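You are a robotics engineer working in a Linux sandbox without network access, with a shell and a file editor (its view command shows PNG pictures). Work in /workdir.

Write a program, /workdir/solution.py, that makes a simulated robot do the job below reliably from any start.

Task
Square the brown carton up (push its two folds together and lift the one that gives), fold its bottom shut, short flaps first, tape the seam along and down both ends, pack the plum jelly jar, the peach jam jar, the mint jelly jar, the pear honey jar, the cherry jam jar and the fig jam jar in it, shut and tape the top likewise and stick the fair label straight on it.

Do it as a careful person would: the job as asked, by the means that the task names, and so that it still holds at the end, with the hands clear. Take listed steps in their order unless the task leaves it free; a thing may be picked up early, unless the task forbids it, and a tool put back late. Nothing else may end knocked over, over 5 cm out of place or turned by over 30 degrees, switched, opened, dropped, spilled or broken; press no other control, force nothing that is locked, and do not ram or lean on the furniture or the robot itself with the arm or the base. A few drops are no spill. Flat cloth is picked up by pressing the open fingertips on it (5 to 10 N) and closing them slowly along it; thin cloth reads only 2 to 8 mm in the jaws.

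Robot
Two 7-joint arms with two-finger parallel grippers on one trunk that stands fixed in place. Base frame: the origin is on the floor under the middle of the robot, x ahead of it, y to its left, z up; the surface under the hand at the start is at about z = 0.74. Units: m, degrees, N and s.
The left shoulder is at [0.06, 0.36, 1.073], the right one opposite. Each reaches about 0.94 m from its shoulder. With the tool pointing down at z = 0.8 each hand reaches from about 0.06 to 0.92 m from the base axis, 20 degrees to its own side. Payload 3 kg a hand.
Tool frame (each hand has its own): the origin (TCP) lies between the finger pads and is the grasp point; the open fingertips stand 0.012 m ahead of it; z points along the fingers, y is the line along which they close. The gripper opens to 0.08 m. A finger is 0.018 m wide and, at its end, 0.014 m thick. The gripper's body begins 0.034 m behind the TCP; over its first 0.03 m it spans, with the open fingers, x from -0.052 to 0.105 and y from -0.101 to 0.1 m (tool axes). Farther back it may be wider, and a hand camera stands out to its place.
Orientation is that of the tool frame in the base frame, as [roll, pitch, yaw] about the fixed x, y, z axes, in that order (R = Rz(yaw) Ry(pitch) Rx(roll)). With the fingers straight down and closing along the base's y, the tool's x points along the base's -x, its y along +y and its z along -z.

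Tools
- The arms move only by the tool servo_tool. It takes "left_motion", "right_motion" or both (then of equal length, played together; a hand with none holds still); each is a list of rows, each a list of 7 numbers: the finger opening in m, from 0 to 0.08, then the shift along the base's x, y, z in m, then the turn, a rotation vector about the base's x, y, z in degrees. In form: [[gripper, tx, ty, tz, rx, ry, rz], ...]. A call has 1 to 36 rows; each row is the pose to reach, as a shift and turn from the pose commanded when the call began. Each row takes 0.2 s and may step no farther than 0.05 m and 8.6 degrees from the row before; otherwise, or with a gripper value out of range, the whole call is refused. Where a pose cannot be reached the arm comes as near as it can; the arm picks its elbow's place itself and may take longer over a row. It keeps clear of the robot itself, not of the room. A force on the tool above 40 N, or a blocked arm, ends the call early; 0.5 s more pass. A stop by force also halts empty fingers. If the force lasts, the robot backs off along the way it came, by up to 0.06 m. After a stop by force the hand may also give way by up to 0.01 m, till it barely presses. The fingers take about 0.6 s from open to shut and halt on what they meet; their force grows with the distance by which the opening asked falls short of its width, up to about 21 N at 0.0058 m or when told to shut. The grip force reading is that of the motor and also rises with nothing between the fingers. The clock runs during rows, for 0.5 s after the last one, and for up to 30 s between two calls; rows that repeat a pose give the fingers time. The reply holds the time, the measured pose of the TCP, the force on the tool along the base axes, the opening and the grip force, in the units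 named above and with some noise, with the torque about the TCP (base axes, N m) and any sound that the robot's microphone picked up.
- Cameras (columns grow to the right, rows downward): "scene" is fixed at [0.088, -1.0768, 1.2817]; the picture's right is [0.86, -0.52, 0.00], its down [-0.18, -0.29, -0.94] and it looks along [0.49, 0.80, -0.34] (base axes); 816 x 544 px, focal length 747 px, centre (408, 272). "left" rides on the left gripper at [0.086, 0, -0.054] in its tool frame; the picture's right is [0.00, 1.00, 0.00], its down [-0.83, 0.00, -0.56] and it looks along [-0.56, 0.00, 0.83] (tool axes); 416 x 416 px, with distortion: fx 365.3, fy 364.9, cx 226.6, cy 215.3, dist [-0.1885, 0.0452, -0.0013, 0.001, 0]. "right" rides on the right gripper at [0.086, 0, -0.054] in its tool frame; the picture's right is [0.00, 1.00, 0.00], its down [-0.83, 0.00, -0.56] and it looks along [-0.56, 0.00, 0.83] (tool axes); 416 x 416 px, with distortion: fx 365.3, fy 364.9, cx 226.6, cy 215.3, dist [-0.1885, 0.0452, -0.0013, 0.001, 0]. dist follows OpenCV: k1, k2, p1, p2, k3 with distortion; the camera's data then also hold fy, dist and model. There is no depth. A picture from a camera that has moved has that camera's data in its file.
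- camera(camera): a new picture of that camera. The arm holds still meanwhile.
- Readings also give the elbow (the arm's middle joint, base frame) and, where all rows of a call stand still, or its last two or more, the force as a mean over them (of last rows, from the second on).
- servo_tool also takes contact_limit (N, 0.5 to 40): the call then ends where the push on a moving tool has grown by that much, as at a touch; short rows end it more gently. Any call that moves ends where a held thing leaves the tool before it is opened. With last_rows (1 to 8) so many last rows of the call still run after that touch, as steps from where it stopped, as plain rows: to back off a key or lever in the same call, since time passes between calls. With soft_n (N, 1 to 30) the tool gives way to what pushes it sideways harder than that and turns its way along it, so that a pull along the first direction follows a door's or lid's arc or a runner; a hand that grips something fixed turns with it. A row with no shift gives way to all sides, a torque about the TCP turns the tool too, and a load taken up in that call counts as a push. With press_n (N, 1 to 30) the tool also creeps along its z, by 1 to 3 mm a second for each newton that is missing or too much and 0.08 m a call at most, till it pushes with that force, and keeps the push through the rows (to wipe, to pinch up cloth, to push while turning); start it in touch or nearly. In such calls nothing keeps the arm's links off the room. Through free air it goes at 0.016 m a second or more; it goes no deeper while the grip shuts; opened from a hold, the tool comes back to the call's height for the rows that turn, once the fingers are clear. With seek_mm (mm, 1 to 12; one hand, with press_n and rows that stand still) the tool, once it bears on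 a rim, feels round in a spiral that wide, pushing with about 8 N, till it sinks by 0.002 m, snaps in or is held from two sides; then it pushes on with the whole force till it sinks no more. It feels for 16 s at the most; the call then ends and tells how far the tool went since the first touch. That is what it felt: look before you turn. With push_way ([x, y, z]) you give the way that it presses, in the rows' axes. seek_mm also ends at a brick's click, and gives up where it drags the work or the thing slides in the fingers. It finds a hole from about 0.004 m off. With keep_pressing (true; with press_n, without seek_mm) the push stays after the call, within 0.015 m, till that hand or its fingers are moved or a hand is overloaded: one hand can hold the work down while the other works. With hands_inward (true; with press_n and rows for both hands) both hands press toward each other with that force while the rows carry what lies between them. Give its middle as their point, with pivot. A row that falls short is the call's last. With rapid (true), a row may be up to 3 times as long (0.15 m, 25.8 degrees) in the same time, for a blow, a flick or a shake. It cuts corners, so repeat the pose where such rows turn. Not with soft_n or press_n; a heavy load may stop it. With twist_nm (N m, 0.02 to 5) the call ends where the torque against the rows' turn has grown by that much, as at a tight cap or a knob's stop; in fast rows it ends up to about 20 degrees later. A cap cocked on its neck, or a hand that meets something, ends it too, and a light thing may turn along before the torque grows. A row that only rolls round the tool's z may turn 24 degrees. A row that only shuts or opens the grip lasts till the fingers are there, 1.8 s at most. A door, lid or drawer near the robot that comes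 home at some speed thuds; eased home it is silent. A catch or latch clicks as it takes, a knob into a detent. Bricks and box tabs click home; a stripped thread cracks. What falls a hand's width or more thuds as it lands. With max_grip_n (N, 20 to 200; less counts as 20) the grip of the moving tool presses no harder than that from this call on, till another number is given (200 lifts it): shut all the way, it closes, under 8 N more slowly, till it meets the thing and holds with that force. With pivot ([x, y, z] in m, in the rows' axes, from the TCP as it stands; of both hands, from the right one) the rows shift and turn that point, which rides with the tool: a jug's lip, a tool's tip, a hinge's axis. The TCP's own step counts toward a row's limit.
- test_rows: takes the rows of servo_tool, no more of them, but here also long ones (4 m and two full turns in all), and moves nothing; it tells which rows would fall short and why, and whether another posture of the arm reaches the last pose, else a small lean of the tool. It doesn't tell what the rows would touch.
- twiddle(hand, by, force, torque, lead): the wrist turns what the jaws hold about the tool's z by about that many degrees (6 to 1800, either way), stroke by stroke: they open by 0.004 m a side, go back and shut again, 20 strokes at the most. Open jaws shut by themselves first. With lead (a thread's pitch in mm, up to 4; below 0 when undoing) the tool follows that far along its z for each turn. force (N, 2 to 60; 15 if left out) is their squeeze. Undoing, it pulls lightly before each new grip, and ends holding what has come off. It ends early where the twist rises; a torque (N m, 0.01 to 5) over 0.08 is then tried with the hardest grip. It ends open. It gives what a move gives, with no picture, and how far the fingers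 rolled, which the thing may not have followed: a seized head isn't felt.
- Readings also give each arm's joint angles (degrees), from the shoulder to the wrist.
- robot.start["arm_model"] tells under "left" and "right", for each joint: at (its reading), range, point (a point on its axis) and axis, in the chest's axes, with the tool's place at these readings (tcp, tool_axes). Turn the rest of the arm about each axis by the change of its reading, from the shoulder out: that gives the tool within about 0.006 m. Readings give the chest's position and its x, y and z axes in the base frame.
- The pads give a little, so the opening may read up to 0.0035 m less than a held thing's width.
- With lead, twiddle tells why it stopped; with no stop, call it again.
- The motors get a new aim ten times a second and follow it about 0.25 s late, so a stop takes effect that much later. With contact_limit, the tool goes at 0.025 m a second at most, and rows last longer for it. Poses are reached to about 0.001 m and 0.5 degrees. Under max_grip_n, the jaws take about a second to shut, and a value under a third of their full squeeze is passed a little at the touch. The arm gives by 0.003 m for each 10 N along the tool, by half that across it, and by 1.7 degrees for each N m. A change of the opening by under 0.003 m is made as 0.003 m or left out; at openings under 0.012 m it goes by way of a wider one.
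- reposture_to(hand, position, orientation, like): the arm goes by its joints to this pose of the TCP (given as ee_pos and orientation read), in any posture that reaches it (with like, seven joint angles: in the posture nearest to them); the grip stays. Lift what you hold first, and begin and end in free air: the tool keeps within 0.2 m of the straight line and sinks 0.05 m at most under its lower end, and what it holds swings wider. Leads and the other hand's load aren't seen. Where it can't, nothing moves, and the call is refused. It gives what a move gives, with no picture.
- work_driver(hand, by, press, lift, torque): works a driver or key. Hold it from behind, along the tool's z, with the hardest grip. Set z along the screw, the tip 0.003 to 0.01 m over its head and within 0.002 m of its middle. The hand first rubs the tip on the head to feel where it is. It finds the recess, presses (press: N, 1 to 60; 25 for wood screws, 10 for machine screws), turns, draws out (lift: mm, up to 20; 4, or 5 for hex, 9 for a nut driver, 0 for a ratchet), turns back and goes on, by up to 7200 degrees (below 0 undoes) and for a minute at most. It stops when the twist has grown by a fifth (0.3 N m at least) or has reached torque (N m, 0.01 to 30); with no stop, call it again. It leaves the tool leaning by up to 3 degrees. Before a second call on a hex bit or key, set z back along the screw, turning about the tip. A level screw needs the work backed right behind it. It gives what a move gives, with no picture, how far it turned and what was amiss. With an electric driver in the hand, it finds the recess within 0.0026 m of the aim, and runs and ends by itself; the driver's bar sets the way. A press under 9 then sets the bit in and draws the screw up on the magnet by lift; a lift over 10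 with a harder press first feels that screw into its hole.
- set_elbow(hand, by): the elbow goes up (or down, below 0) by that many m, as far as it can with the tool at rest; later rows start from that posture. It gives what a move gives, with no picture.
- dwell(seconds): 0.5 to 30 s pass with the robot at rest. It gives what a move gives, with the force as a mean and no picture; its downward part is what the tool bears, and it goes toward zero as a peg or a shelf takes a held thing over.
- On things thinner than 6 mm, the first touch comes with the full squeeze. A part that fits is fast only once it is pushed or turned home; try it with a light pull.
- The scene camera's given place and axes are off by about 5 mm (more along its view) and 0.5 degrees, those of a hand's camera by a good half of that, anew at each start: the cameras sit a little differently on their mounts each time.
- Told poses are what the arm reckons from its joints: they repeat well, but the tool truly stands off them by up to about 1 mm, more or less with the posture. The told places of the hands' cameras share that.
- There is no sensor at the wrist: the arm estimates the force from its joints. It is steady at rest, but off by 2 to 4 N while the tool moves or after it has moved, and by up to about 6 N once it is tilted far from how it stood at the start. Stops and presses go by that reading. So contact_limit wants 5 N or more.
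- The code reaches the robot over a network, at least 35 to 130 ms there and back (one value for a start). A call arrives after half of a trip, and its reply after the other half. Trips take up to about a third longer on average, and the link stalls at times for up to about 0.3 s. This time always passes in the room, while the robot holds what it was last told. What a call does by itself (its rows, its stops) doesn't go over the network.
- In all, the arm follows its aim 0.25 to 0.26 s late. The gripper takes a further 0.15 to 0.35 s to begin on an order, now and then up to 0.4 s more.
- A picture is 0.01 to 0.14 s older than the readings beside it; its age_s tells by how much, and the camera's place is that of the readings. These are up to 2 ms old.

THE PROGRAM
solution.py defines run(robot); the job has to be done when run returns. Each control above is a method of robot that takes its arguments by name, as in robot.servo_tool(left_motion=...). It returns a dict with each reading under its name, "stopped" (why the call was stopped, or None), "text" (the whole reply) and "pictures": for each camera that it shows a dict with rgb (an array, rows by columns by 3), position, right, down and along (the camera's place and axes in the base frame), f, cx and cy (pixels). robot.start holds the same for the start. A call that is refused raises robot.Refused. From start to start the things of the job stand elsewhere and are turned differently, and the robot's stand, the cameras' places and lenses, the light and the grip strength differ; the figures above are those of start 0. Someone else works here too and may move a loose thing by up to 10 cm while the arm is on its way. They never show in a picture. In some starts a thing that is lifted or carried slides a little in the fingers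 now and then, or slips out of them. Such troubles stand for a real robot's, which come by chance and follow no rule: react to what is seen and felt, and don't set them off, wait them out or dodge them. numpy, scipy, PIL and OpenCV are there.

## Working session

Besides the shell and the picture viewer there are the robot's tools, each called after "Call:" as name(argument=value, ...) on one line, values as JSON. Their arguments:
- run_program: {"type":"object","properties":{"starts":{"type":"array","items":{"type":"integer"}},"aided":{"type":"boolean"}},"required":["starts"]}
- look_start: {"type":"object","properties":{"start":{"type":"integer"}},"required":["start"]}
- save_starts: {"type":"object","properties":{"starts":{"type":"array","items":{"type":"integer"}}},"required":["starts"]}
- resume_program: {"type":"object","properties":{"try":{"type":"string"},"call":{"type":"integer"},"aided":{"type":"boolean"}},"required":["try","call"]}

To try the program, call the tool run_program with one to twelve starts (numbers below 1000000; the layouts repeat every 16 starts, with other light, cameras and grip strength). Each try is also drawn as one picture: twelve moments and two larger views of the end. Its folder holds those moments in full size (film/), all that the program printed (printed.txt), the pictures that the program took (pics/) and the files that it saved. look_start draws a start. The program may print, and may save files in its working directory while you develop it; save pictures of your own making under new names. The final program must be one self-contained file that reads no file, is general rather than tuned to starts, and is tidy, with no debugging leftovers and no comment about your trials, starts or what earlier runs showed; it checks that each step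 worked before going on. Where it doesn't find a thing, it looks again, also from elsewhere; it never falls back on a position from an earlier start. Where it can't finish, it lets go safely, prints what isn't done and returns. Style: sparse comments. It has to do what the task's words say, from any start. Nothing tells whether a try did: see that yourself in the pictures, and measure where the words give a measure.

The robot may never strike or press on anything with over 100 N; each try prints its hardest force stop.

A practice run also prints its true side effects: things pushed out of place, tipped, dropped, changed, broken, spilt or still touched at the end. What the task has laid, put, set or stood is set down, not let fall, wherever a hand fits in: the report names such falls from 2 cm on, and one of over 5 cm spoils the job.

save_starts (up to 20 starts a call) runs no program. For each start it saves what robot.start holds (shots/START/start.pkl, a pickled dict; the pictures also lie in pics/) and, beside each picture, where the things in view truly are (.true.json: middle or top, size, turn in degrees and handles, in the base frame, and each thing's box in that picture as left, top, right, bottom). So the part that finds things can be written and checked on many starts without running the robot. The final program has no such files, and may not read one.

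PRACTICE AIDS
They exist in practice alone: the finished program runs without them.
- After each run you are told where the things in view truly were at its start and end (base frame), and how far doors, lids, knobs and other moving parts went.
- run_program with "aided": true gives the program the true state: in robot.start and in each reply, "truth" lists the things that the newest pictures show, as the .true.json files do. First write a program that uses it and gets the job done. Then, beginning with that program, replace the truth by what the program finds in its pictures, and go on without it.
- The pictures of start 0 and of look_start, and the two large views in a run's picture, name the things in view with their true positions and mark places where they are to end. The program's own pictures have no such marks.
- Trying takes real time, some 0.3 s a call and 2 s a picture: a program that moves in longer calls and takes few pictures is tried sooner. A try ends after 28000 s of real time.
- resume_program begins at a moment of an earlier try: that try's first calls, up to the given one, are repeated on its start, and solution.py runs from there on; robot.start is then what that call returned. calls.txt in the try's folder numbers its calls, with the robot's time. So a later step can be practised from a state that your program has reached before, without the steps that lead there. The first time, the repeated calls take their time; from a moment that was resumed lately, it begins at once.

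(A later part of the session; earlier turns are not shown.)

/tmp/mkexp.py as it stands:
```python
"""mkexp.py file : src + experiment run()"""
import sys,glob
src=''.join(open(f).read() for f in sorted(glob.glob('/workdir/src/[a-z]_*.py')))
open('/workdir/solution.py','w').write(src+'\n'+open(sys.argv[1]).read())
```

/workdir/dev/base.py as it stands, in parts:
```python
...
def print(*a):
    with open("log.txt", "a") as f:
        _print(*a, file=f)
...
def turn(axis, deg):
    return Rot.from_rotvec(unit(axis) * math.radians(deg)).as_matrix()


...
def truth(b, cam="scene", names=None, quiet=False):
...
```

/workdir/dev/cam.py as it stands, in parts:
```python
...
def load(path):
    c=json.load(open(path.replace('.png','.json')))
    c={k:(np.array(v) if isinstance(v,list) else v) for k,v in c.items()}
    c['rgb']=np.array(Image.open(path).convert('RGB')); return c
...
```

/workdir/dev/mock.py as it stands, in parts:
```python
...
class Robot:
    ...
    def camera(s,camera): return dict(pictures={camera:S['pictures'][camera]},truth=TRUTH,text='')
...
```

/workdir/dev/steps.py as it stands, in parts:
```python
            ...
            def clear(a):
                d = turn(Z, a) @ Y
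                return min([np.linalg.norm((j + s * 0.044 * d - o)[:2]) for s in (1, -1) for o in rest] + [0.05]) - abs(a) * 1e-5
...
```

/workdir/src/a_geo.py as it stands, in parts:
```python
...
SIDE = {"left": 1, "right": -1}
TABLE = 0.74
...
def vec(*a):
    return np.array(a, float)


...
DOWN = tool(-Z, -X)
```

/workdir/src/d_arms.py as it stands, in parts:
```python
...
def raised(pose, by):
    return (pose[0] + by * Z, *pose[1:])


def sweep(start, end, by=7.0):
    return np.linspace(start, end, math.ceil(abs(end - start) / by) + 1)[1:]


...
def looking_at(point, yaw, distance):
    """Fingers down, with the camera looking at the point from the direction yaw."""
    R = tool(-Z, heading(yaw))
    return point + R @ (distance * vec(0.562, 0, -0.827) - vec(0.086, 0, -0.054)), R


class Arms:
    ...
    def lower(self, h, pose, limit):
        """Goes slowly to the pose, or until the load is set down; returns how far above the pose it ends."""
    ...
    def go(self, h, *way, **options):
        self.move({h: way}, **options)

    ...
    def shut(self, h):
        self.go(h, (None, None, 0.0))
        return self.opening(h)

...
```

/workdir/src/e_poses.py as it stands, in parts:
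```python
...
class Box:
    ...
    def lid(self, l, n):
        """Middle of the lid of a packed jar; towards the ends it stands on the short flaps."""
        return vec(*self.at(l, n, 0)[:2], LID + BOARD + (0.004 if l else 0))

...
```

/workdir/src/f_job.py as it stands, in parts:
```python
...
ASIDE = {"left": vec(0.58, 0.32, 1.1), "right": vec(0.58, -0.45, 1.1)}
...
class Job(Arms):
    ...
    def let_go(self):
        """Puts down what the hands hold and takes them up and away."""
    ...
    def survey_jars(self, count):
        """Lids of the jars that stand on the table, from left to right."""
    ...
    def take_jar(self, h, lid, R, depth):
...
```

View /workdir/runs/068_start89/film.png

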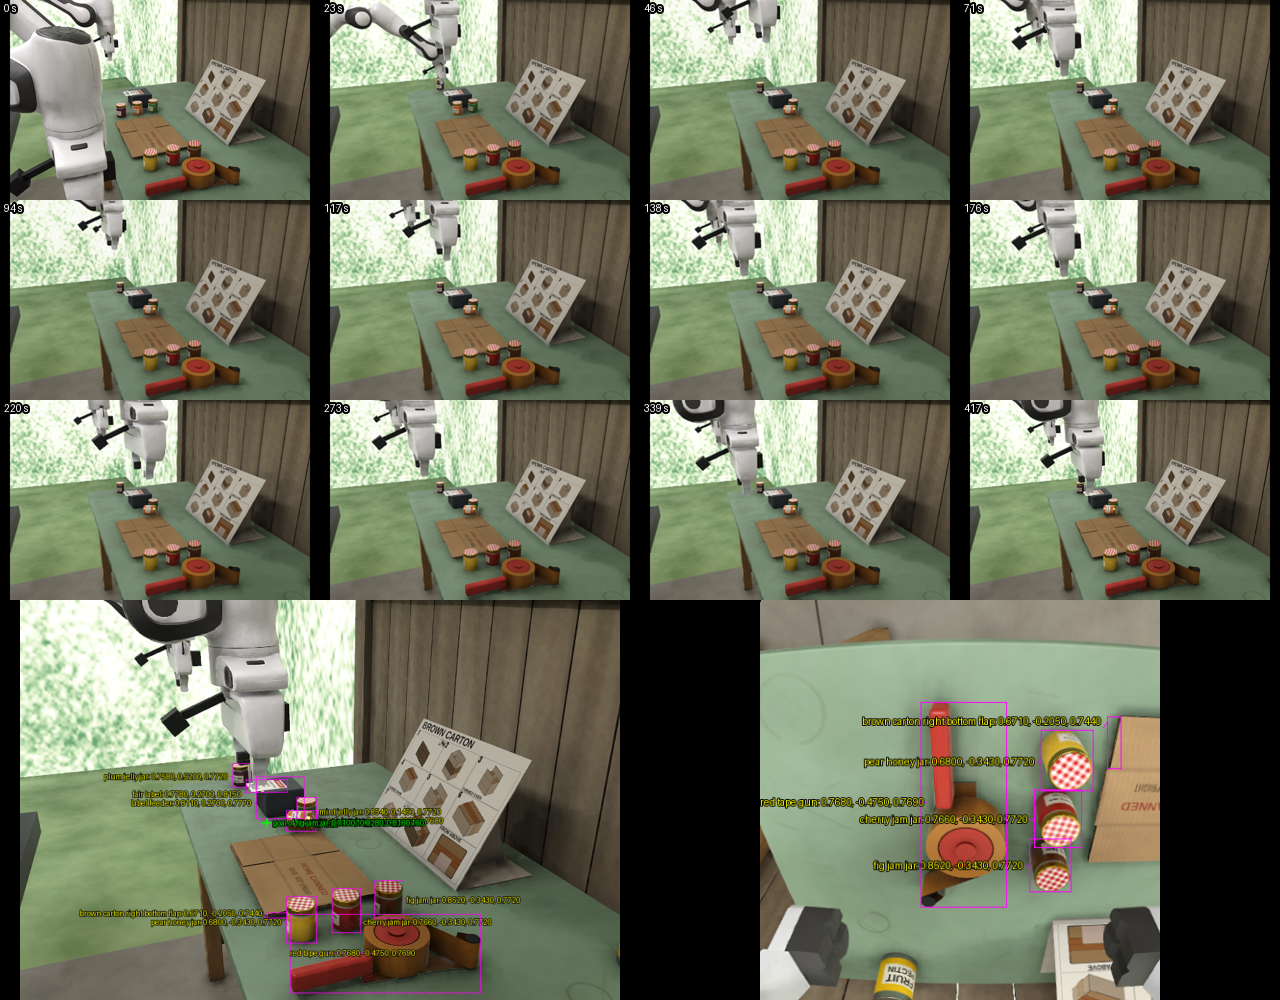

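```bash
cd /workdir; sed -n 1,48p runs/068_start89/log.txt | cut -c1-170; echo; awk '/STEP 2/,/STEP 3/' runs/068_start85/log.txt | cut -c1-250
```

```text
=== STEP 0 making room round the carton, after call 0, real 0 s
#1 1s scan:801<survey_jars:814 | l [0.6,0.25,1.16] F[-1,-1,-3] o0.0800 m65/4  C[0.75,-0.028,0.742] -90.0/0 
#3 4s scan:801<survey_jars:814 | r [0.6,-0.35,1.16] F[-2,-3,0] o0.0800 m64/4  C[0.75,-0.028,0.742] -90.0/0 rbf:-0
#5 6s scan:801<survey_jars:814 | l [0.6,0.45,1.16] F[0,0,0] o0.0800 m65/4  C[0.75,-0.028,0.742] -90.0/0 rbf:-0
#7 8s scan:801<survey_jars:814 | r [0.6,-0.55,1.16] F[0,0,0] o0.0800 m71/4  C[0.75,-0.028,0.742] -90.0/0 
#9 10s scan:801<search:805 | l [0.6,0.25,1.159] F[-1,1,-2] o0.0800 m66/4  C[0.75,-0.028,0.742] -90.0/0 
  FIT@10 [0.7801 0.2675] [-0.2] share [0.75] sd [0.7 0.6] [1.] err [ 2.1 -2.5] dyaw -0.2 
#11 11s scan:801<search:805 | r [0.6,-0.349,1.16] F[-1,-2,1] o0.0800 m63/4  C[0.75,-0.028,0.742] -90.0/0 rbf:-0
  FIT@12 [ 0.7023 -0.4933] [-0.3  0.1] share [0.85] sd [0.7 0.3] [0.3 0. ] err [ 2.4 -3.7] dyaw -0.3 
#13 14s take_jar:865<park:897 | l [0.682,0.14,0.865] F[-1,0,-1] o0.0739 m64/2  C[0.75,-0.028,0.742] -90.0/0 bbf:0 fbf:0 ftf:0 lbf:0 ltf:0 lw:2
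#15 15s take_jar:869<park:897 | l [0.681,0.14,0.828] F[0,0,-1] o0.0739 m61/2  C[0.75,-0.028,0.742] -90.0/0 bbf:0 fbf:0 ftf:0 lbf:0 ltf:0 lw:2
#16 16s take_jar:870<park:897 | l [0.682,0.14,0.798] F[0,0,-1] o0.0739 m57/2  C[0.75,-0.028,0.742] -90.0/0 bbf:0 fbf:0 ftf:0 lbf:0 ltf:0 lw:2
#17 18s shut:542<take_jar:871 | l [0.682,0.14,0.798] F[0,0,-1] o0.0520 m57/2  C[0.75,-0.028,0.742] -90.0/0 bbf:0 fbf:0 ftf:0 lbf:0 ltf:0 lw:2
#18 20s park:899<park_jars:884 | l [0.682,0.141,0.897] F[0,1,-4] o0.0520 m68/2  C[0.75,-0.028,0.742] -90.0/0 bbf:0 fbf:0 ftf:0 lbf:0 ltf:0 lw:2
#19 22s put_down:786<park:900 | l [0.76,0.521,0.819] F[-1,0,-3] o0.0520 m51/2  C[0.75,-0.028,0.742] -90.0/0 rbf:-0
#20 24s lower:529<set_down:790 | l [0.76,0.52,0.799] F[-1,1,-2] o0.0520 m48/2  C[0.75,-0.028,0.742] -90.0/0 rbf:-0
#21 26s set_down:791<put_down:787 | l [0.76,0.52,0.799] F[-1,0,-1] o0.0739 m48/2  C[0.75,-0.028,0.742] -90.0/0 rbf:-0
#22 27s set_down:793<put_down:787 | l [0.76,0.52,0.824] F[-1,0,-2] o0.0739 m51/2  C[0.75,-0.028,0.742] -90.0/0 rbf:-0
#23 28s set_down:794<put_down:787 | l [0.76,0.52,0.898] F[0,0,0] o0.0739 m58/2  C[0.75,-0.028,0.742] -90.0/0 rbf:-0
#24 31s take_jar:865<park:897 | l [0.769,0.14,0.865] F[-1,0,-1] o0.0739 m50/2  C[0.75,-0.028,0.742] -90.0/0 bw:178 fbf:0 ftf:0 lbf:0 ltf:0 lw:2
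#26 32s take_jar:869<park:897 | l [0.768,0.14,0.827] F[-1,0,0] o0.0739 m47/2  C[0.75,-0.028,0.742] -90.0/0 bw:178 fbf:0 ftf:0 lbf:0 ltf:0 lw:2
#27 34s take_jar:870<park:897 | l [0.768,0.14,0.798] F[-2,0,0] o0.0739 m44/2  C[0.75,-0.028,0.742] -90.0/0 bw:178 fbf:0 ftf:0 lbf:0 ltf:0 lw:2
#28 35s shut:542<take_jar:871 | l [0.768,0.14,0.799] F[-2,0,2] o0.0510 m44/2  C[0.75,-0.028,0.742] -90.0/0 bw:178 fbf:0 ftf:0 lbf:0 ltf:0 lw:2
#29 37s park:899<park_jars:884 | l [0.768,0.141,0.898] F[-2,0,-2] o0.0411 m51/4  C[0.75,-0.028,0.742] -90.0/0 bw:178 fbf:0 ftf:0 lbf:0 ltf:0 lw:2
    MOVED peach jam jar [0.766 0.141 0.773] -> [0.822 0.1   0.769] -118.0 85
    TEXT heard: thud
    TEXT stopped in row 3 (left hand): the held thing left the tool; the commanded pose is now the measured one
!!! TROUBLE in making room round the carton: stopped in row 3 (left hand): the held thing left the tool; the commanded pose is now the measured one
#30 38s wait:546<let_go:770 | l [0.768,0.14,0.898] F[-1,1,-2] o0.0000 m51/4 | r [0.6,-0.35,1.16] F[0,-1,1] o0.0800 m64/4  C[0.75,-0.028,0.742] -90.0/0 bw:178 fbf:0 ftf:0 
#31 39s attempt:760<let_go:780 | r [0.6,-0.35,1.211] F[-1,0,0] o0.0800 m71/4  C[0.75,-0.028,0.742] -90.0/0 bw:178 fbf:0 ftf:0 lbf:0 ltf:0 lw:2
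#32 40s attempt:760<let_go:781 | r [0.6,-0.35,1.21] F[-1,0,0] o0.0800 m71/4  C[0.75,-0.028,0.742] -90.0/0 bw:178 fbf:0 ftf:0 lbf:0 ltf:0 lw:2
#33 41s wait:546<let_go:770 | l [0.768,0.14,0.898] F[-1,1,-2] o0.0000 m51/4 | r [0.6,-0.35,1.21] F[-1,0,0] o0.0800 m71/4  C[0.75,-0.028,0.742] -90.0/0 bw:178 fbf:0 ftf:0 
#34 43s attempt:760<let_go:780 | l [0.767,0.141,0.948] F[-1,0,-1] o0.0150 m49/4  C[0.75,-0.028,0.742] -90.0/0 bw:178 fbf:0 ftf:0 lbf:0 ltf:0 lw:2
#35 44s attempt:760<let_go:781 | l [0.767,0.141,1.08] F[-1,0,-1] o0.0150 m36/4  C[0.75,-0.028,0.742] -90.0/0 fbf:0 ftf:0 lbf:0 ltf:0 lw:2
#36 46s reposture:550<attempt:760 | l [0.58,0.32,1.1] F[-1,-1,-1] o0.0150 m53/4 q[-18,-6,21,121,2,65,3]  C[0.75,-0.028,0.742] -90.0/0 
#37 48s reposture:550<attempt:760 | r [0.58,-0.45,1.1] F[-1,0,2] o0.0800 m54/4 q[-9,-5,-1,120,0,65,-10]  C[0.75,-0.028,0.742] -90.0/0 rbf:0
#38 50s scan:801<survey_jars:814 | l [0.6,0.249,1.16] F[-1,1,-2] o0.0800 m66/4  C[0.75,-0.028,0.742] -90.0/0 rbf:0
#40 51s scan:801<survey_jars:814 | r [0.599,-0.35,1.16] F[-1,-2,0] o0.0800 m63/4  C[0.75,-0.028,0.742] -90.0/0 rbf:0
#42 53s scan:801<survey_jars:814 | l [0.6,0.449,1.16] F[-2,-1,0] o0.0800 m65/4  C[0.75,-0.028,0.742] -90.0/0 rbf:0
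#44 54s scan:801<survey_jars:814 | r [0.6,-0.55,1.161] F[-2,0,2] o0.0800 m70/4  C[0.75,-0.028,0.742] -90.0/0 
#46 57s scan:801<survey_jars:814 | l [0.599,0.069,1.16] F[0,2,-1] o0.0800 m68/4  C[0.75,-0.028,0.742] -90.0/0 fbf:0 lbf:0 lw:2
#48 59s scan:801<survey_jars:814 | r [0.6,-0.169,1.16] F[-1,-1,-1] o0.0800 m71/4  bbf:-0 bw:178 fbf:0 lbf:0 lw:2 rbf:0 rw:2
#50 61s scan:801<survey_jars:814 | l [0.7,0.3,1.101] F[-1,-1,-1] o0.0800 m68/4  bbf:-0 bw:178 fbf:0 rbf:0 rw:2
#52 64s scan:801<survey_jars:814 | r [0.699,-0.399,1.1] F[-2,0,-1] o0.0800 m69/4  C[0.75,-0.028,0.742] -90.0/0 bbf:-0 bw:178 rbf:0 rtf:0 rw:2
#54 66s scan:801<survey_jars:814 | l [0.519,0.349,1.099] F[-1,1,-2] o0.0800 m41/4  C[0.75,-0.028,0.742] -90.0/0 bbf:-0 btf:0 bw:178 rbf:0 rtf:0 rw:2
#56 68s scan:801<survey_jars:814 | r [0.521,-0.45,1.1] F[-1,0,0] o0.0800 m43/4  C[0.75,-0.028,0.742] -90.0/0 
!!! TROUBLE in making room round the carton: not all jars are in sight
#58 70s wait:546<let_go:770 | l [0.52,0.35,1.1] F[-1,1,-1] o0.0800 m42/4 | r [0.521,-0.45,1.1] F[-1,0,0] o0.0800 m43/4  C[0.75,-0.028,0.742] -90.0/0 

=== STEP 2 squaring the carton, after call 119, real 261 s
#120 169s overlook:826<see_sleeve:831 | l [0.594,0.051,1.122] F[0,-2,1] o0.0801 m72/4 | r [0.596,-0.25,1.122] F[2,-3,2] o0.0799 m60/4  C[0.68,-0.084,0.742] -64.0/0 bbf:0 bw:178 fbf:0 ftf:0 lbf:0 ltf:0 lw:2
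  FIT@122 [ 0.6805 -0.0838] [-64.1   1.8] share [0.91] sd [0.3 0.2] [0.1 0.2] err [0.5 0.2] dyaw -0.1  C[0.68,-0.084,0.742] -64.0/0 bbf:0 btf:0 bw:178 fbf:0 ftf:0 lbf:0 ltf:0 lw:2 rbf:-0 rtf:-0 rw:2
#123 172s slide_flat:958<square:998 | l [0.653,-0.03,0.78] F[0,0,1] o0.0801 m41/2 | r [0.768,-0.263,0.783] F[-1,0,-1] o0.0799 m44/2  C[0.68,-0.084,0.742] -64.0/0 bbf:0 btf:0 bw:178 fbf:0 lbf:0 ltf:0 lw:2
#124 174s slide_flat:959<square:998 | l [0.653,-0.03,0.764] F[0,-1,1] o0.0801 m39/2 | r [0.768,-0.263,0.767] F[1,-2,1] o0.0799 m43/2  C[0.68,-0.084,0.742] -64.0/0 bbf:0 btf:0 bw:178 fbf:0 lbf:0 ltf:0 lw:2
#125 176s slide_flat:960<square:998 | l [0.654,-0.03,0.762] F[-2,2,9] o0.0801 m39/2 | r [0.769,-0.263,0.765] F[-2,-2,7] o0.0797 m42/2  C[0.68,-0.084,0.742] -64.0/0 bbf:0 btf:0 bw:178 fbf:0 lbf:0 ltf:0 lw:2
#126 179s slide_flat:961<square:998 | l [0.7,0.01,0.761] F[-1,-2,8] o0.0799 m34/2 | r [0.702,-0.251,0.765] F[2,-2,7] o0.0796 m53/2  C[0.702,-0.052,0.742] -89.0/0 bbf:0 btf:0 bw:178 fbf:0 lbf:0 ltf:0 lw:2
#127 180s slide_flat:962<square:998 | l [0.699,0.01,0.861] F[-1,0,0] o0.0801 m44/2 | r [0.7,-0.25,0.863] F[0,-2,-1] o0.0799 m64/2  C[0.701,-0.052,0.742] -89.0/0 bbf:0 btf:0 bw:178 fbf:0 lbf:0 ltf:0 lw:2
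#128 182s overlook:826<see_sleeve:831 | l [0.594,0.051,1.133] F[0,-1,2] o0.0801 m71/4 | r [0.595,-0.249,1.132] F[0,0,2] o0.0799 m61/4  C[0.701,-0.052,0.742] -89.0/0 bbf:0 btf:0 bw:178 fbf:0 lbf:0 ltf:0 lw:2
  FIT@130 [ 0.7005 -0.0523] [-89.4   2.1] share [0.94] sd [0.2 0.2] [0.1 0.2] err [-0.5 -0.3] dyaw -0.4  C[0.701,-0.052,0.742] -89.0/0 bbf:0 btf:0 bw:178 fbf:0 ftf:0 lbf:0 ltf:0 lw:2 rbf:-0 rtf:-0 rw:2
#131 187s open_folds:970<square:998 | l [0.698,0.073,0.853] F[0,-1,0] o0.0399 m1/7 q[10,42,16,93,-7,44,117] | r [0.704,-0.322,0.855] F[0,0,1] o0.0399 m38/7  C[0.701,-0.052,0.742] -89.0/0 bbf:0 btf:0 bw:178 fbf:0 lbf:0 ltf:0 lw:2
#132 189s open_folds:971<square:998 | l [0.698,0.069,0.766] F[-1,-1,0] o0.0399 m9/7 q[22,50,3,90,6,37,110] | r [0.704,-0.319,0.768] F[0,1,0] o0.0399 m40/7  C[0.701,-0.052,0.742] -89.0/0 bbf:0 btf:0 bw:178 fbf:0 lbf:0 ltf:0 lw:2
#133 191s open_folds:972<square:998 | l [0.698,0.068,0.753] F[-1,-1,2] o0.0399 m9/7 q[22,52,3,89,6,37,109] | r [0.704,-0.318,0.755] F[-1,-1,2] o0.0399 m40/7  C[0.701,-0.052,0.742] -89.0/0 bbf:0 btf:0 bw:178 fbf:0 lbf:0 ltf:0 lw:2
#134 192s open_folds:973<square:998 | l [0.7,0.062,0.753] F[-1,7,2] o0.0399 m10/7 q[25,52,0,88,9,38,108] | r [0.704,-0.312,0.756] F[-1,-8,0] o0.0399 m39/7  C[0.701,-0.051,0.742] -89.0/0 bbf:0 bw:178 fbf:0 ftf:0 lbf:0 ltf:0 lw:2
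#135 199s open_folds:975<square:998 | l [0.699,0.064,0.755] F[-2,2,1] o0.0399 m35/7 | r [0.704,-0.268,0.855] F[2,-3,1] o0.0399 m33/7  C[0.701,-0.053,0.747] -89.0/0 bbf:0 btf:0 bw:132 fbf:0 lbf:0 ltf:0 lw:48
    TEXT stopped in row 29 (right hand): the force on the tool passed its limit at 40 N (the readings are from after the stop); the commanded pose is now the measured one
!!! TROUBLE in squaring the carton: stopped in row 29 (right hand): the force on the tool passed its limit at 40 N (the readings are from after the stop); the commanded pose is now the measured one
#136 200s wait:546<let_go:770 | l [0.699,0.064,0.755] F[-2,2,1] o0.0399 m35/7 | r [0.704,-0.268,0.854] F[2,-2,2] o0.0399 m34/7  C[0.701,-0.054,0.747] -89.0/0 bbf:0 btf:0 bw:132 fbf:0 lbf:0 ltf:0 lw:48
#137 201s attempt:760<let_go:780 | r [0.704,-0.278,0.902] F[-2,0,-2] o0.0549 m33/7  C[0.701,-0.055,0.742] -89.0/0 bbf:0 bw:169 fbf:0 ftf:0 lbf:0 ltf:0 lw:11
#138 203s attempt:760<let_go:781 | r [0.704,-0.278,1.08] F[0,0,0] o0.0549 m29/7  C[0.701,-0.055,0.742] -89.0/0 btf:0 bw:169 fbf:0 ftf:0 lbf:0 ltf:0 lw:11
#139 204s wait:546<let_go:770 | l [0.699,0.063,0.756] F[0,-1,0] o0.0399 m35/7 | r [0.704,-0.278,1.079] F[0,0,0] o0.0549 m29/7  C[0.701,-0.055,0.742] -89.0/0 btf:0 bw:169 fbf:0 ftf:0 lbf:0 ltf:0 lw:11
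#140 205s attempt:760<let_go:780 | l [0.698,0.088,0.798] F[0,-1,0] o0.0551 m36/7  C[0.701,-0.055,0.742] -89.0/0 bw:169 fbf:0 ftf:0 lbf:0 ltf:0 lw:11
#141 207s attempt:760<let_go:781 | l [0.698,0.089,1.049] F[-1,0,0] o0.0551 m24/7  C[0.701,-0.055,0.742] -89.0/0 bbf:0 btf:0 bw:169 fbf:0 lbf:0 ltf:0 lw:11
#142 210s reposture:550<attempt:760 | l [0.58,0.32,1.1] F[0,-1,0] o0.0551 m53/4 q[-12,-6,16,121,2,65,3]  C[0.701,-0.055,0.742] -89.0/0 bbf:0 btf:0 bw:169 fbf:0 ftf:0 lw:11
#143 214s reposture:550<attempt:760 | r [0.58,-0.45,1.1] F[0,0,-1] o0.0549 m54/4 q[-11,-5,1,120,0,65,-10]  C[0.701,-0.055,0.742] -89.0/0 bbf:0 bw:169
#144 216s overlook:826<see_sleeve:831 | l [0.596,0.048,1.133] F[1,-1,1] o0.0801 m70/4 | r [0.596,-0.252,1.133] F[-2,0,-1] o0.0799 m61/4  C[0.701,-0.055,0.742] -89.0/0 bbf:0 btf:0 bw:169 fbf:0 lbf:0 ltf:0 lw:11
  FIT@146 [ 0.7015 -0.0548] [-89.   10.1] share [0.92, 0.92, 0.25, 0.4, 0.25] sd [0.2 0.2] [0.1 0.2] err [0.5 0.2] dyaw 0.0  C[0.701,-0.055,0.742] -89.0/0 bbf:0 btf:0 bw:169 fbf:0 ftf:0 lbf:0 ltf:0 lw:11 rbf:-0 rtf:-0 rw:11
#147 217s overlook:826<see_sleeve:831 | l [0.597,0.046,1.133] F[0,-1,1] o0.0801 m69/4 | r [0.598,-0.255,1.133] F[-1,0,0] o0.0799 m62/4  C[0.701,-0.055,0.742] -89.0/0 bbf:0 bw:169 fbf:0 lbf:0 lw:11 rbf:-0 rw:11
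  FIT@149 [ 0.7018 -0.0528] [-88.6   2.1] share [0.62] sd [0.3 0.2] [0.1 0.3] err [0.8 2.2] dyaw 0.4  C[0.701,-0.055,0.742] -89.0/0 bbf:0 btf:0 bw:169 fbf:0 ftf:0 lbf:0 ltf:0 lw:11 rbf:-0 rtf:-0 rw:11
#150 222s open_folds:970<square:998 | l [0.699,0.073,0.854] F[-1,-2,0] o0.0399 m6/7 q[17,41,7,93,1,44,113] | r [0.709,-0.324,0.856] F[0,0,0] o0.0399 m44/7  C[0.701,-0.055,0.742] -89.0/0 bw:169 lbf:0 ltf:0 lw:11 rbf:-0 rtf:-0 rw:11
#151 224s open_folds:971<square:998 | l [0.699,0.069,0.766] F[-1,0,3] o0.0399 m10/7 q[23,50,1,90,8,38,109] | r [0.708,-0.319,0.769] F[-1,-2,1] o0.0399 m47/7  C[0.701,-0.055,0.742] -89.0/0 bw:169 lbf:0 ltf:0 lw:11 rbf:-0 rtf:-0 rw:11
#152 226s open_folds:972<square:998 | l [0.699,0.068,0.754] F[-2,0,2] o0.0399 m10/7 q[23,52,1,89,8,37,109] | r [0.709,-0.319,0.756] F[1,0,3] o0.0399 m48/7  C[0.701,-0.055,0.742] -89.0/0 bw:169 lbf:0 ltf:0 lw:11 rbf:-0 rtf:-0 rw:11
#153 227s open_folds:973<square:998 | l [0.699,0.059,0.753] F[-1,4,1] o0.0399 m9/7 q[24,53,1,88,8,38,110] | r [0.709,-0.311,0.756] F[0,-5,1] o0.0399 m47/7  C[0.701,-0.055,0.742] -89.0/0 bw:169 lbf:0 ltf:0 lw:11 rbf:-0 rtf:-0 rw:11
#154 235s open_folds:975<square:998 | l [0.7,0.06,0.755] F[-2,0,-2] o0.0399 m39/2 | r [0.707,-0.238,0.876] F[1,-5,0] o0.0399 m36/7  C[0.701,-0.059,0.755] -89.0/2 bw:117 lbf:0 ltf:0 lw:63 rbf:-0 rtf:-0 rw:63
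#155 236s open_folds:975<square:998 | l [0.7,0.06,0.756] F[-2,2,0] o0.0401 m39/2 | r [0.707,-0.234,0.879] F[-1,-3,0] o0.0399 m36/7  C[0.702,-0.059,0.755] -89.0/2 bw:116 lbf:0 ltf:0 lw:64 rbf:-0 rtf:-0 rw:64
#156 239s wait:546<open_folds:977 | l [0.7,0.06,0.756] F[-2,1,0] o0.0401 m39/2 | r [0.707,-0.234,0.879] F[-2,-2,1] o0.0399 m36/7  C[0.702,-0.059,0.755] -89.0/2 bw:116 lbf:0 ltf:0 lw:64 rbf:-0 rtf:-0 rw:64
#157 241s open_folds:978<square:998 | r [0.709,-0.314,0.803] F[-3,-1,2] o0.0399 m46/7  C[0.701,-0.06,0.746] -88.0/2 bw:156 lbf:0 ltf:0 lw:24 rbf:-0 rtf:-0 rw:24
#158 243s open_folds:980<square:998 | l [0.698,0.094,0.955] F[-1,-1,1] o0.0399 m18/7 | r [0.709,-0.33,0.953] F[2,0,0] o0.0399 m41/7  C[0.701,-0.059,0.742] -88.0/0 bbf:0 btf:0 bw:156 lw:24 rbf:-0 rtf:-0 rw:24
#159 248s overlook:826<see_sleeve:831 | l [0.598,0.048,1.133] F[1,-1,1] o0.0801 m69/4 | r [0.598,-0.253,1.132] F[0,0,0] o0.0799 m62/4  C[0.701,-0.059,0.742] -88.0/0 bbf:0 btf:0 bw:156 lbf:0 lw:24 rbf:-0 rw:24
  FIT@161 [ 0.7012 -0.0587] [-88.3  23.3] share [0.94, 0.94, 0.95] sd [0.2 0.2] [0.1 0.2] err [0.2 0.3] dyaw -0.3  C[0.701,-0.059,0.742] -88.0/0 bbf:0 btf:0 bw:156 fbf:0 ftf:0 lbf:0 ltf:0 lw:24 rbf:-0 rtf:-0 rw:24
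#162 252s overbend:987<square:1003 | l [0.528,0.056,0.96] F[0,-2,1] o0.0700 m39/4 | r [0.709,-0.321,0.986] F[0,0,2] o0.0399 m39/7  C[0.701,-0.059,0.742] -88.0/0 bbf:0 btf:0 bw:156 lbf:0 rbf:-0 rtf:-0 rw:24
#163 256s overbend:988<square:1003 | l [0.584,-0.092,0.763] F[4,-4,1] o0.0700 m2/7 q[-8,82,64,106,-148,82,117] | r [0.709,-0.321,0.785] F[1,2,1] o0.0399 m47/7  C[0.701,-0.059,0.742] -88.0/0 bbf:0 bw:156 fbf:0 lbf:0 rbf:-0 rtf:-0 rw:24
#164 257s overbend:989<square:1003 | l [0.585,-0.094,0.757] F[3,-4,16] o0.0700 m1/7 q[-8,83,64,106,-148,82,118]  C[0.701,-0.059,0.742] -88.0/0 bbf:0 bw:156 fbf:-0 lbf:0 rbf:-0 rtf:-0 rw:24
#165 263s overbend:990<square:1003 | r [0.703,-0.085,0.848] F[-3,-1,4] o0.0399 m23/7  C[0.7,-0.058,0.742] -88.0/0 btf:0 bw:45 fbf:-0 ftf:0 rbf:-0 rtf:-0 rw:135
#166 275s wait:546<overbend:991 | l [0.585,-0.094,0.757] F[3,-3,16] o0.0700 m1/7 q[-8,83,64,106,-148,82,118] | r [0.703,-0.085,0.848] F[-2,0,3] o0.0398 m23/7  C[0.7,-0.058,0.742] -88.0/0 btf:0 bw:45 fbf:-0 ftf:0 rbf:-0 rtf:-0 rw:135
#167 280s overbend:992<square:1003 | r [0.707,-0.251,0.986] F[0,0,-1] o0.0399 m34/7  C[0.7,-0.058,0.742] -88.0/0 bbf:0 bw:88 fbf:-0 lbf:0 lw:92 rbf:-0 rw:92
#168 281s overbend:993<square:1003 | l [0.524,-0.094,0.797] F[2,-4,2] o0.0700 m0/7 q[-10,80,69,117,-145,91,119]  C[0.7,-0.058,0.742] -88.0/0 bbf:0 bw:88 fbf:-0 lbf:0 rbf:-0 rtf:-0 rw:92
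#169 284s overbend:994<square:1003 | l [0.528,0.056,0.96] F[2,-2,2] o0.0700 m18/2  C[0.7,-0.058,0.742] -88.0/0 bbf:0 bw:88 lbf:0 lw:92 rbf:-0 rtf:-0 rw:92
#170 288s overlook:826<see_sleeve:831 | l [0.598,0.042,1.134] F[0,-1,0] o0.0801 m26/2 | r [0.598,-0.259,1.132] F[2,-1,-2] o0.0799 m62/4  C[0.7,-0.058,0.742] -88.0/0 bbf:0 btf:0 bw:88 lbf:0 lw:92 rbf:-0 rw:92
  FIT@172 [ 0.7009 -0.0579] [-87.9  92.2] share [0.94, 0.52] sd [0.2 0.3] [0.1 0.2] err [0.9 0.1] dyaw 0.1  C[0.7,-0.058,0.742] -88.0/0 bbf:0 btf:0 bw:88 fbf:-0 ftf:0 lbf:0 ltf:0 lw:92 rbf:-0 rtf:-0 rw:92
#173 290s wait:546 | l [0.598,0.042,1.133] F[-1,0,1] o0.0801 m26/2 | r [0.598,-0.259,1.132] F[2,-1,-1] o0.0799 m62/4  C[0.7,-0.058,0.742] -88.0/0 bbf:0 btf:0 bw:88 lbf:0 lw:92 rbf:-0 rw:92
=== STEP 3 standing it bottom up, after call 173, real 498 s
```

```bash
cd /workdir; grep -B3 "TEXT.*held thing left" runs/06[3-8]*/log.txt | grep -v TROUBLE | cut -c1-175 | sed 's/runs\///; s/\/log.txt//; s/ C\[.*//' | head -70; python - <<'E'
import json,glob
T=json.load(open('/workdir/runs/014_start0/truth.json'))
for k,t in T.items():
    if 'plum' in k or 'feeder' in k: print(k,{a:b for a,b in t.items() if a in('centre','size','yaw','tilt')})
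E
ls runs/065_start56/pics 2>/dev/null | wc -l; ls shots/0 shots/0/pics; du -sh runs; df -h /workdir | tail -1
```

```text
063_start16-#45 64s take_jar:846<park_jars:867 | r [0.663,-0.364,0.798] F[-1,0,0] o0.0739 m59/4  bbf:0 btf:0 bw:178 fbf:0 rbf:-0 rtf:-0 rw:2
063_start16-#46 66s shut:537<take_jar:847 | r [0.663,-0.364,0.798] F[-1,1,0] o0.0512 m59/4  bbf:0 btf:0 bw:178 fbf:0 rbf:-0 rtf:-0 rw:2
063_start16-#47 67s park_jars:868 | r [0.662,-0.364,0.896] F[-1,1,1] o0.0000 m58/4  bbf:0 btf:0 bw:178 fbf:0 rbf:-0 rtf:-0 rw:2
063_start16:    TEXT stopped in row 3 (right hand): the held thing left the tool; the commanded pose is now the measured one
--
063_start16-#443 800s take_gun:1109<lay_tape:1148 | r [0.689,-0.53,1.014] F[-2,1,-5] o0.0221 m60/4 
063_start16-#444 802s lay_tape:1150<tape:1139 | r [0.717,-0.423,1.037] F[-1,0,-1] o0.0000 m73/4 
063_start16-    TEXT heard: thud
063_start16:    TEXT stopped in row 5 (right hand): the held thing left the tool; the commanded pose is now the measured one
--
063_start22-#36 48s park_jars:868 | l [0.859,0.125,0.899] F[-1,0,-1] o0.0430 m41/4 
063_start22-    TEXT heard: thud
063_start22-#37 49s put_down:766<park_jars:869 | l [0.858,0.128,0.899] F[1,-1,1] o0.0058 m41/4 
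063_start22:    TEXT stopped in row 1 (left hand): the held thing left the tool; the commanded pose is now the measured one
--
064_start38-#217 382s put_down:775<lay_tape:1203 | r [0.784,-0.527,1.0] F[0,-1,-1] o0.0000 m65/4 
064_start38-    MOVED red tape gun [ 0.533 -0.411  1.118] -> [ 0.837 -0.549  0.77 ] -17.0 1
064_start38-    TEXT heard: thud
064_start38:    TEXT stopped in row 15 (right hand): the held thing left the tool; the commanded pose is now the measured one
--
064_start40-#23 30s take_jar:859<park_jars:880 | l [0.742,0.148,0.798] F[0,0,-1] o0.0742 m48/2 
064_start40-#24 31s shut:537<take_jar:860 | l [0.742,0.148,0.798] F[-1,-1,0] o0.0521 m48/2 
064_start40-#25 33s park_jars:881 | l [0.742,0.148,0.898] F[1,1,0] o0.0000 m58/2 
064_start40:    TEXT stopped in row 3 (left hand): the held thing left the tool; the commanded pose is now the measured one
--
064_start40-#226 378s take_gun:1127<lay_tape:1172 | r [0.71,-0.529,0.764] F[-1,0,0] o0.0398 m45/6 
064_start40-#227 380s shut:537<take_gun:1128 | r [0.71,-0.529,0.765] F[-1,-2,1] o0.0221 m45/6 
064_start40-#228 382s take_gun:1133<lay_tape:1172 | r [0.71,-0.529,0.905] F[-2,0,0] o0.0000 m58/6 
064_start40:    TEXT stopped in row 6 (right hand): the held thing left the tool; the commanded pose is now the measured one
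--
064_start41-#213 367s put_down:775<lay_tape:1203 | r [0.732,-0.491,0.984] F[0,-1,0] o0.0000 m63/2 
064_start41-    MOVED red tape gun [ 0.532 -0.411  1.121] -> [ 0.816 -0.546  0.77 ] -16.0 2
064_start41-    TEXT heard: thud
064_start41:    TEXT stopped in row 15 (right hand): the held thing left the tool; the commanded pose is now the measured one
--
065_start50-#337 594s take_jar:869<pack:920 | r [0.674,-0.719,0.802] F[-2,0,2] o0.0746 m45/2  btf:-67
065_start50-#338 596s shut:542<take_jar:870 | r [0.674,-0.719,0.802] F[-2,-1,2] o0.0513 m45/2  btf:-67
065_start50-#339 597s pack:921 | r [0.674,-0.72,0.908] F[0,0,-2] o0.0000 m55/2  btf:-67
065_start50:    TEXT stopped in row 3 (right hand): the held thing left the tool; the commanded pose is now the measured one
--
065_start53-#12 10s take_jar:869<park_jars:890 | l [0.614,0.164,0.798] F[0,1,1] o0.0740 m55/4 
065_start53-#13 12s shut:542<take_jar:870 | l [0.614,0.164,0.798] F[-1,0,0] o0.0520 m55/4 
065_start53-#14 13s park_jars:891 | l [0.614,0.164,0.898] F[-2,0,-2] o0.0213 m55/4 
065_start53:    TEXT stopped in row 3 (left hand): the held thing left the tool; the commanded pose is now the measured one
--
065_start55-#206 356s take_gun:1150<lay_tape:1197 | r [0.811,-0.532,0.914] F[-2,2,-4] o0.0219 m55/2 
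065_start55-#207 358s lay_tape:1199<tape:1186 | r [0.81,-0.475,0.949] F[-2,2,1] o0.0000 m49/4 
065_start55-    TEXT heard: thud
065_start55:    TEXT stopped in row 3 (right hand): the held thing left the tool; the commanded pose is now the measured one
--
068_start82-#13 12s shut:542<take_jar:871 | l [0.647,0.154,0.798] F[-1,-1,2] o0.0516 m62/2 
068_start82-#14 13s park:899<park_jars:884 | l [0.647,0.154,0.898] F[0,-1,0] o0.0300 m62/4 
068_start82-    MOVED plum jelly jar [0.648 0.154 0.773] -> [0.654 0.167 0.772] -38.0 0
068_start82:    TEXT stopped in row 3 (left hand): the held thing left the tool; the commanded pose is now the measured one
--
068_start86-#375 636s take_jar:870<pack:929 | r [0.674,-0.719,0.802] F[-1,0,1] o0.0745 m44/2  btf:-67
068_start86-#376 638s shut:542<take_jar:871 | r [0.674,-0.72,0.802] F[0,0,0] o0.0519 m44/2  btf:-67
068_start86-#377 639s pack:930 | r [0.674,-0.72,0.947] F[-2,2,0] o0.0000 m56/2  btf:-67
068_start86:    TEXT stopped in row 4 (right hand): the held thing left the tool; the commanded pose is now the measured one
--
068_start89-#29 37s park:899<park_jars:884 | l [0.768,0.141,0.898] F[-2,0,-2] o0.0411 m51/4 
068_start89-    MOVED peach jam jar [0.766 0.141 0.773] -> [0.822 0.1   0.769] -118.0 85
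068_start89-    TEXT heard: thud
068_start89:    TEXT stopped in row 3 (left hand): the held thing left the tool; the commanded pose is now the measured one
plum jelly jar {'centre': [0.672, 0.185, 0.772], 'size': [0.052, 0.052, 0.065], 'yaw': -42.0, 'tilt': 0}
label feeder {'centre': [0.92, 0.29, 0.777], 'size': [0.12, 0.118, 0.075], 'yaw': -66.0, 'tilt': 0}
0
shots/0:
pics
start.pkl

shots/0/pics:
000_left.json
000_left.png
000_left.true.json
000_right.json
000_right.png
000_right.true.json
000_scene.json
000_scene.png
000_scene.true.json
311M	runs
/dev/vda        252G  1.8G   80G   3% /
```

```bash
cd /workdir; cp /tmp/mkexp.py dev/; cat > /tmp/e2.py <<'E'
import json
np.set_printoptions(precision=4,suppress=True,linewidth=200)
def topple(j,h,lid,place,yaw):
    """lay the jar with its lid towards yaw"""
    j.take_jar(h,lid,turn(Y,-38)@DOWN,0.012)
    j.go(h,raised(j.aim[h],0.13))
    at=vec(0.6,j.aim[h][0][1]+0.0,TABLE+0.17); R=turn(Y,50)@DOWN
    mid=vec(0.6,0.44 if h=='left' else -0.68,TABLE+0.027)
    j.go(h,(at,R),(mid+0.13*Z,R),(mid+0.012*Z,R)); j.lower(h,(mid,R),8); j.go(h,(None,None,0.078),(),()); j.go(h,(mid+0.12*Z,)); j.held.clear()
    c=mid-0.018*X
    j.go(h,(c+0.12*Z,DOWN)); j.go(h,(c+0.005*Z,),step=0.02); print('w',j.shut(h)); j.go(h,(c+0.15*Z,))
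    p=vec(*place,TABLE+0.032)
    for a in sweep(0,yaw,45) if yaw else [0]: j.go(h,(p+0.15*Z,turn(Z,a)@DOWN))
    j.go(h,(p+0.02*Z,)); j.lower(h,(p,j.aim[h][1]),8); j.go(h,(None,None,0.07),(),()); j.go(h,(p+0.15*Z,))
    for a in sweep(yaw,0,45) if yaw else [0]: j.go(h,(None,turn(Z,a)@DOWN))
def run(robot):
    j=Job(robot); lids=j.survey_jars(6); k=int(abs(lids[0][0])*1e4)%3; out=[]
    y0=robot.start['pictures']['left']['f']; rng=np.random.default_rng(int(y0*1000))
    for h,own in (('left',lids[:3]),('right',lids[3:])):
        own=sorted(own,key=lambda l:l[0]); lid=own[rng.integers(2)]
        try: topple(j,h,lid,lid[:2]+(rng.uniform(-0.01,0.01),-SIDE[h]*0.0),float(rng.uniform(-90,170)))
        except Failed as e: print('failed',e); j.let_go()
        def snap(tag):
            r=robot.camera(camera=h); p=r['pictures'][h]
            T=[{a:t[a] for a in('name','centre','yaw','tilt')} for t in r['truth'] if 'jar' in t['name']]
            out.append(dict(h=h,tag=tag,pic=p,T=T))
        for x, y, z in ((0.6, 0.3, 1.16), (0.6, 0.5, 1.16), (0.6, 0.12, 1.16), (0.7, 0.35, 1.1), (0.52, 0.4, 1.1)):
            j.go(h, (vec(x, SIDE[h] * y - 0.05, z), DOWN, 0.08)); snap('scan')
        c=vec(*lid[:2],TABLE+0.026)
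        for yaw in (270,225,180,135,90,45):
            try: j.go(h,looking_at(c,yaw,0.27)); snap('ring')
            except Failed as e: print('ring',yaw,e)
        j.go(h,looking_at(c,135,0.27)); j.go(h,(c+0.2*Z+0.04*X,turn(Y,20)@DOWN)); snap('top')
        j.go(h,(ASIDE[h],DOWN))
    import pickle; pickle.dump(out,open('ly.pkl','wb'))
E
python dev/mkexp.py /tmp/e2.py
```

```text
(no output)
```

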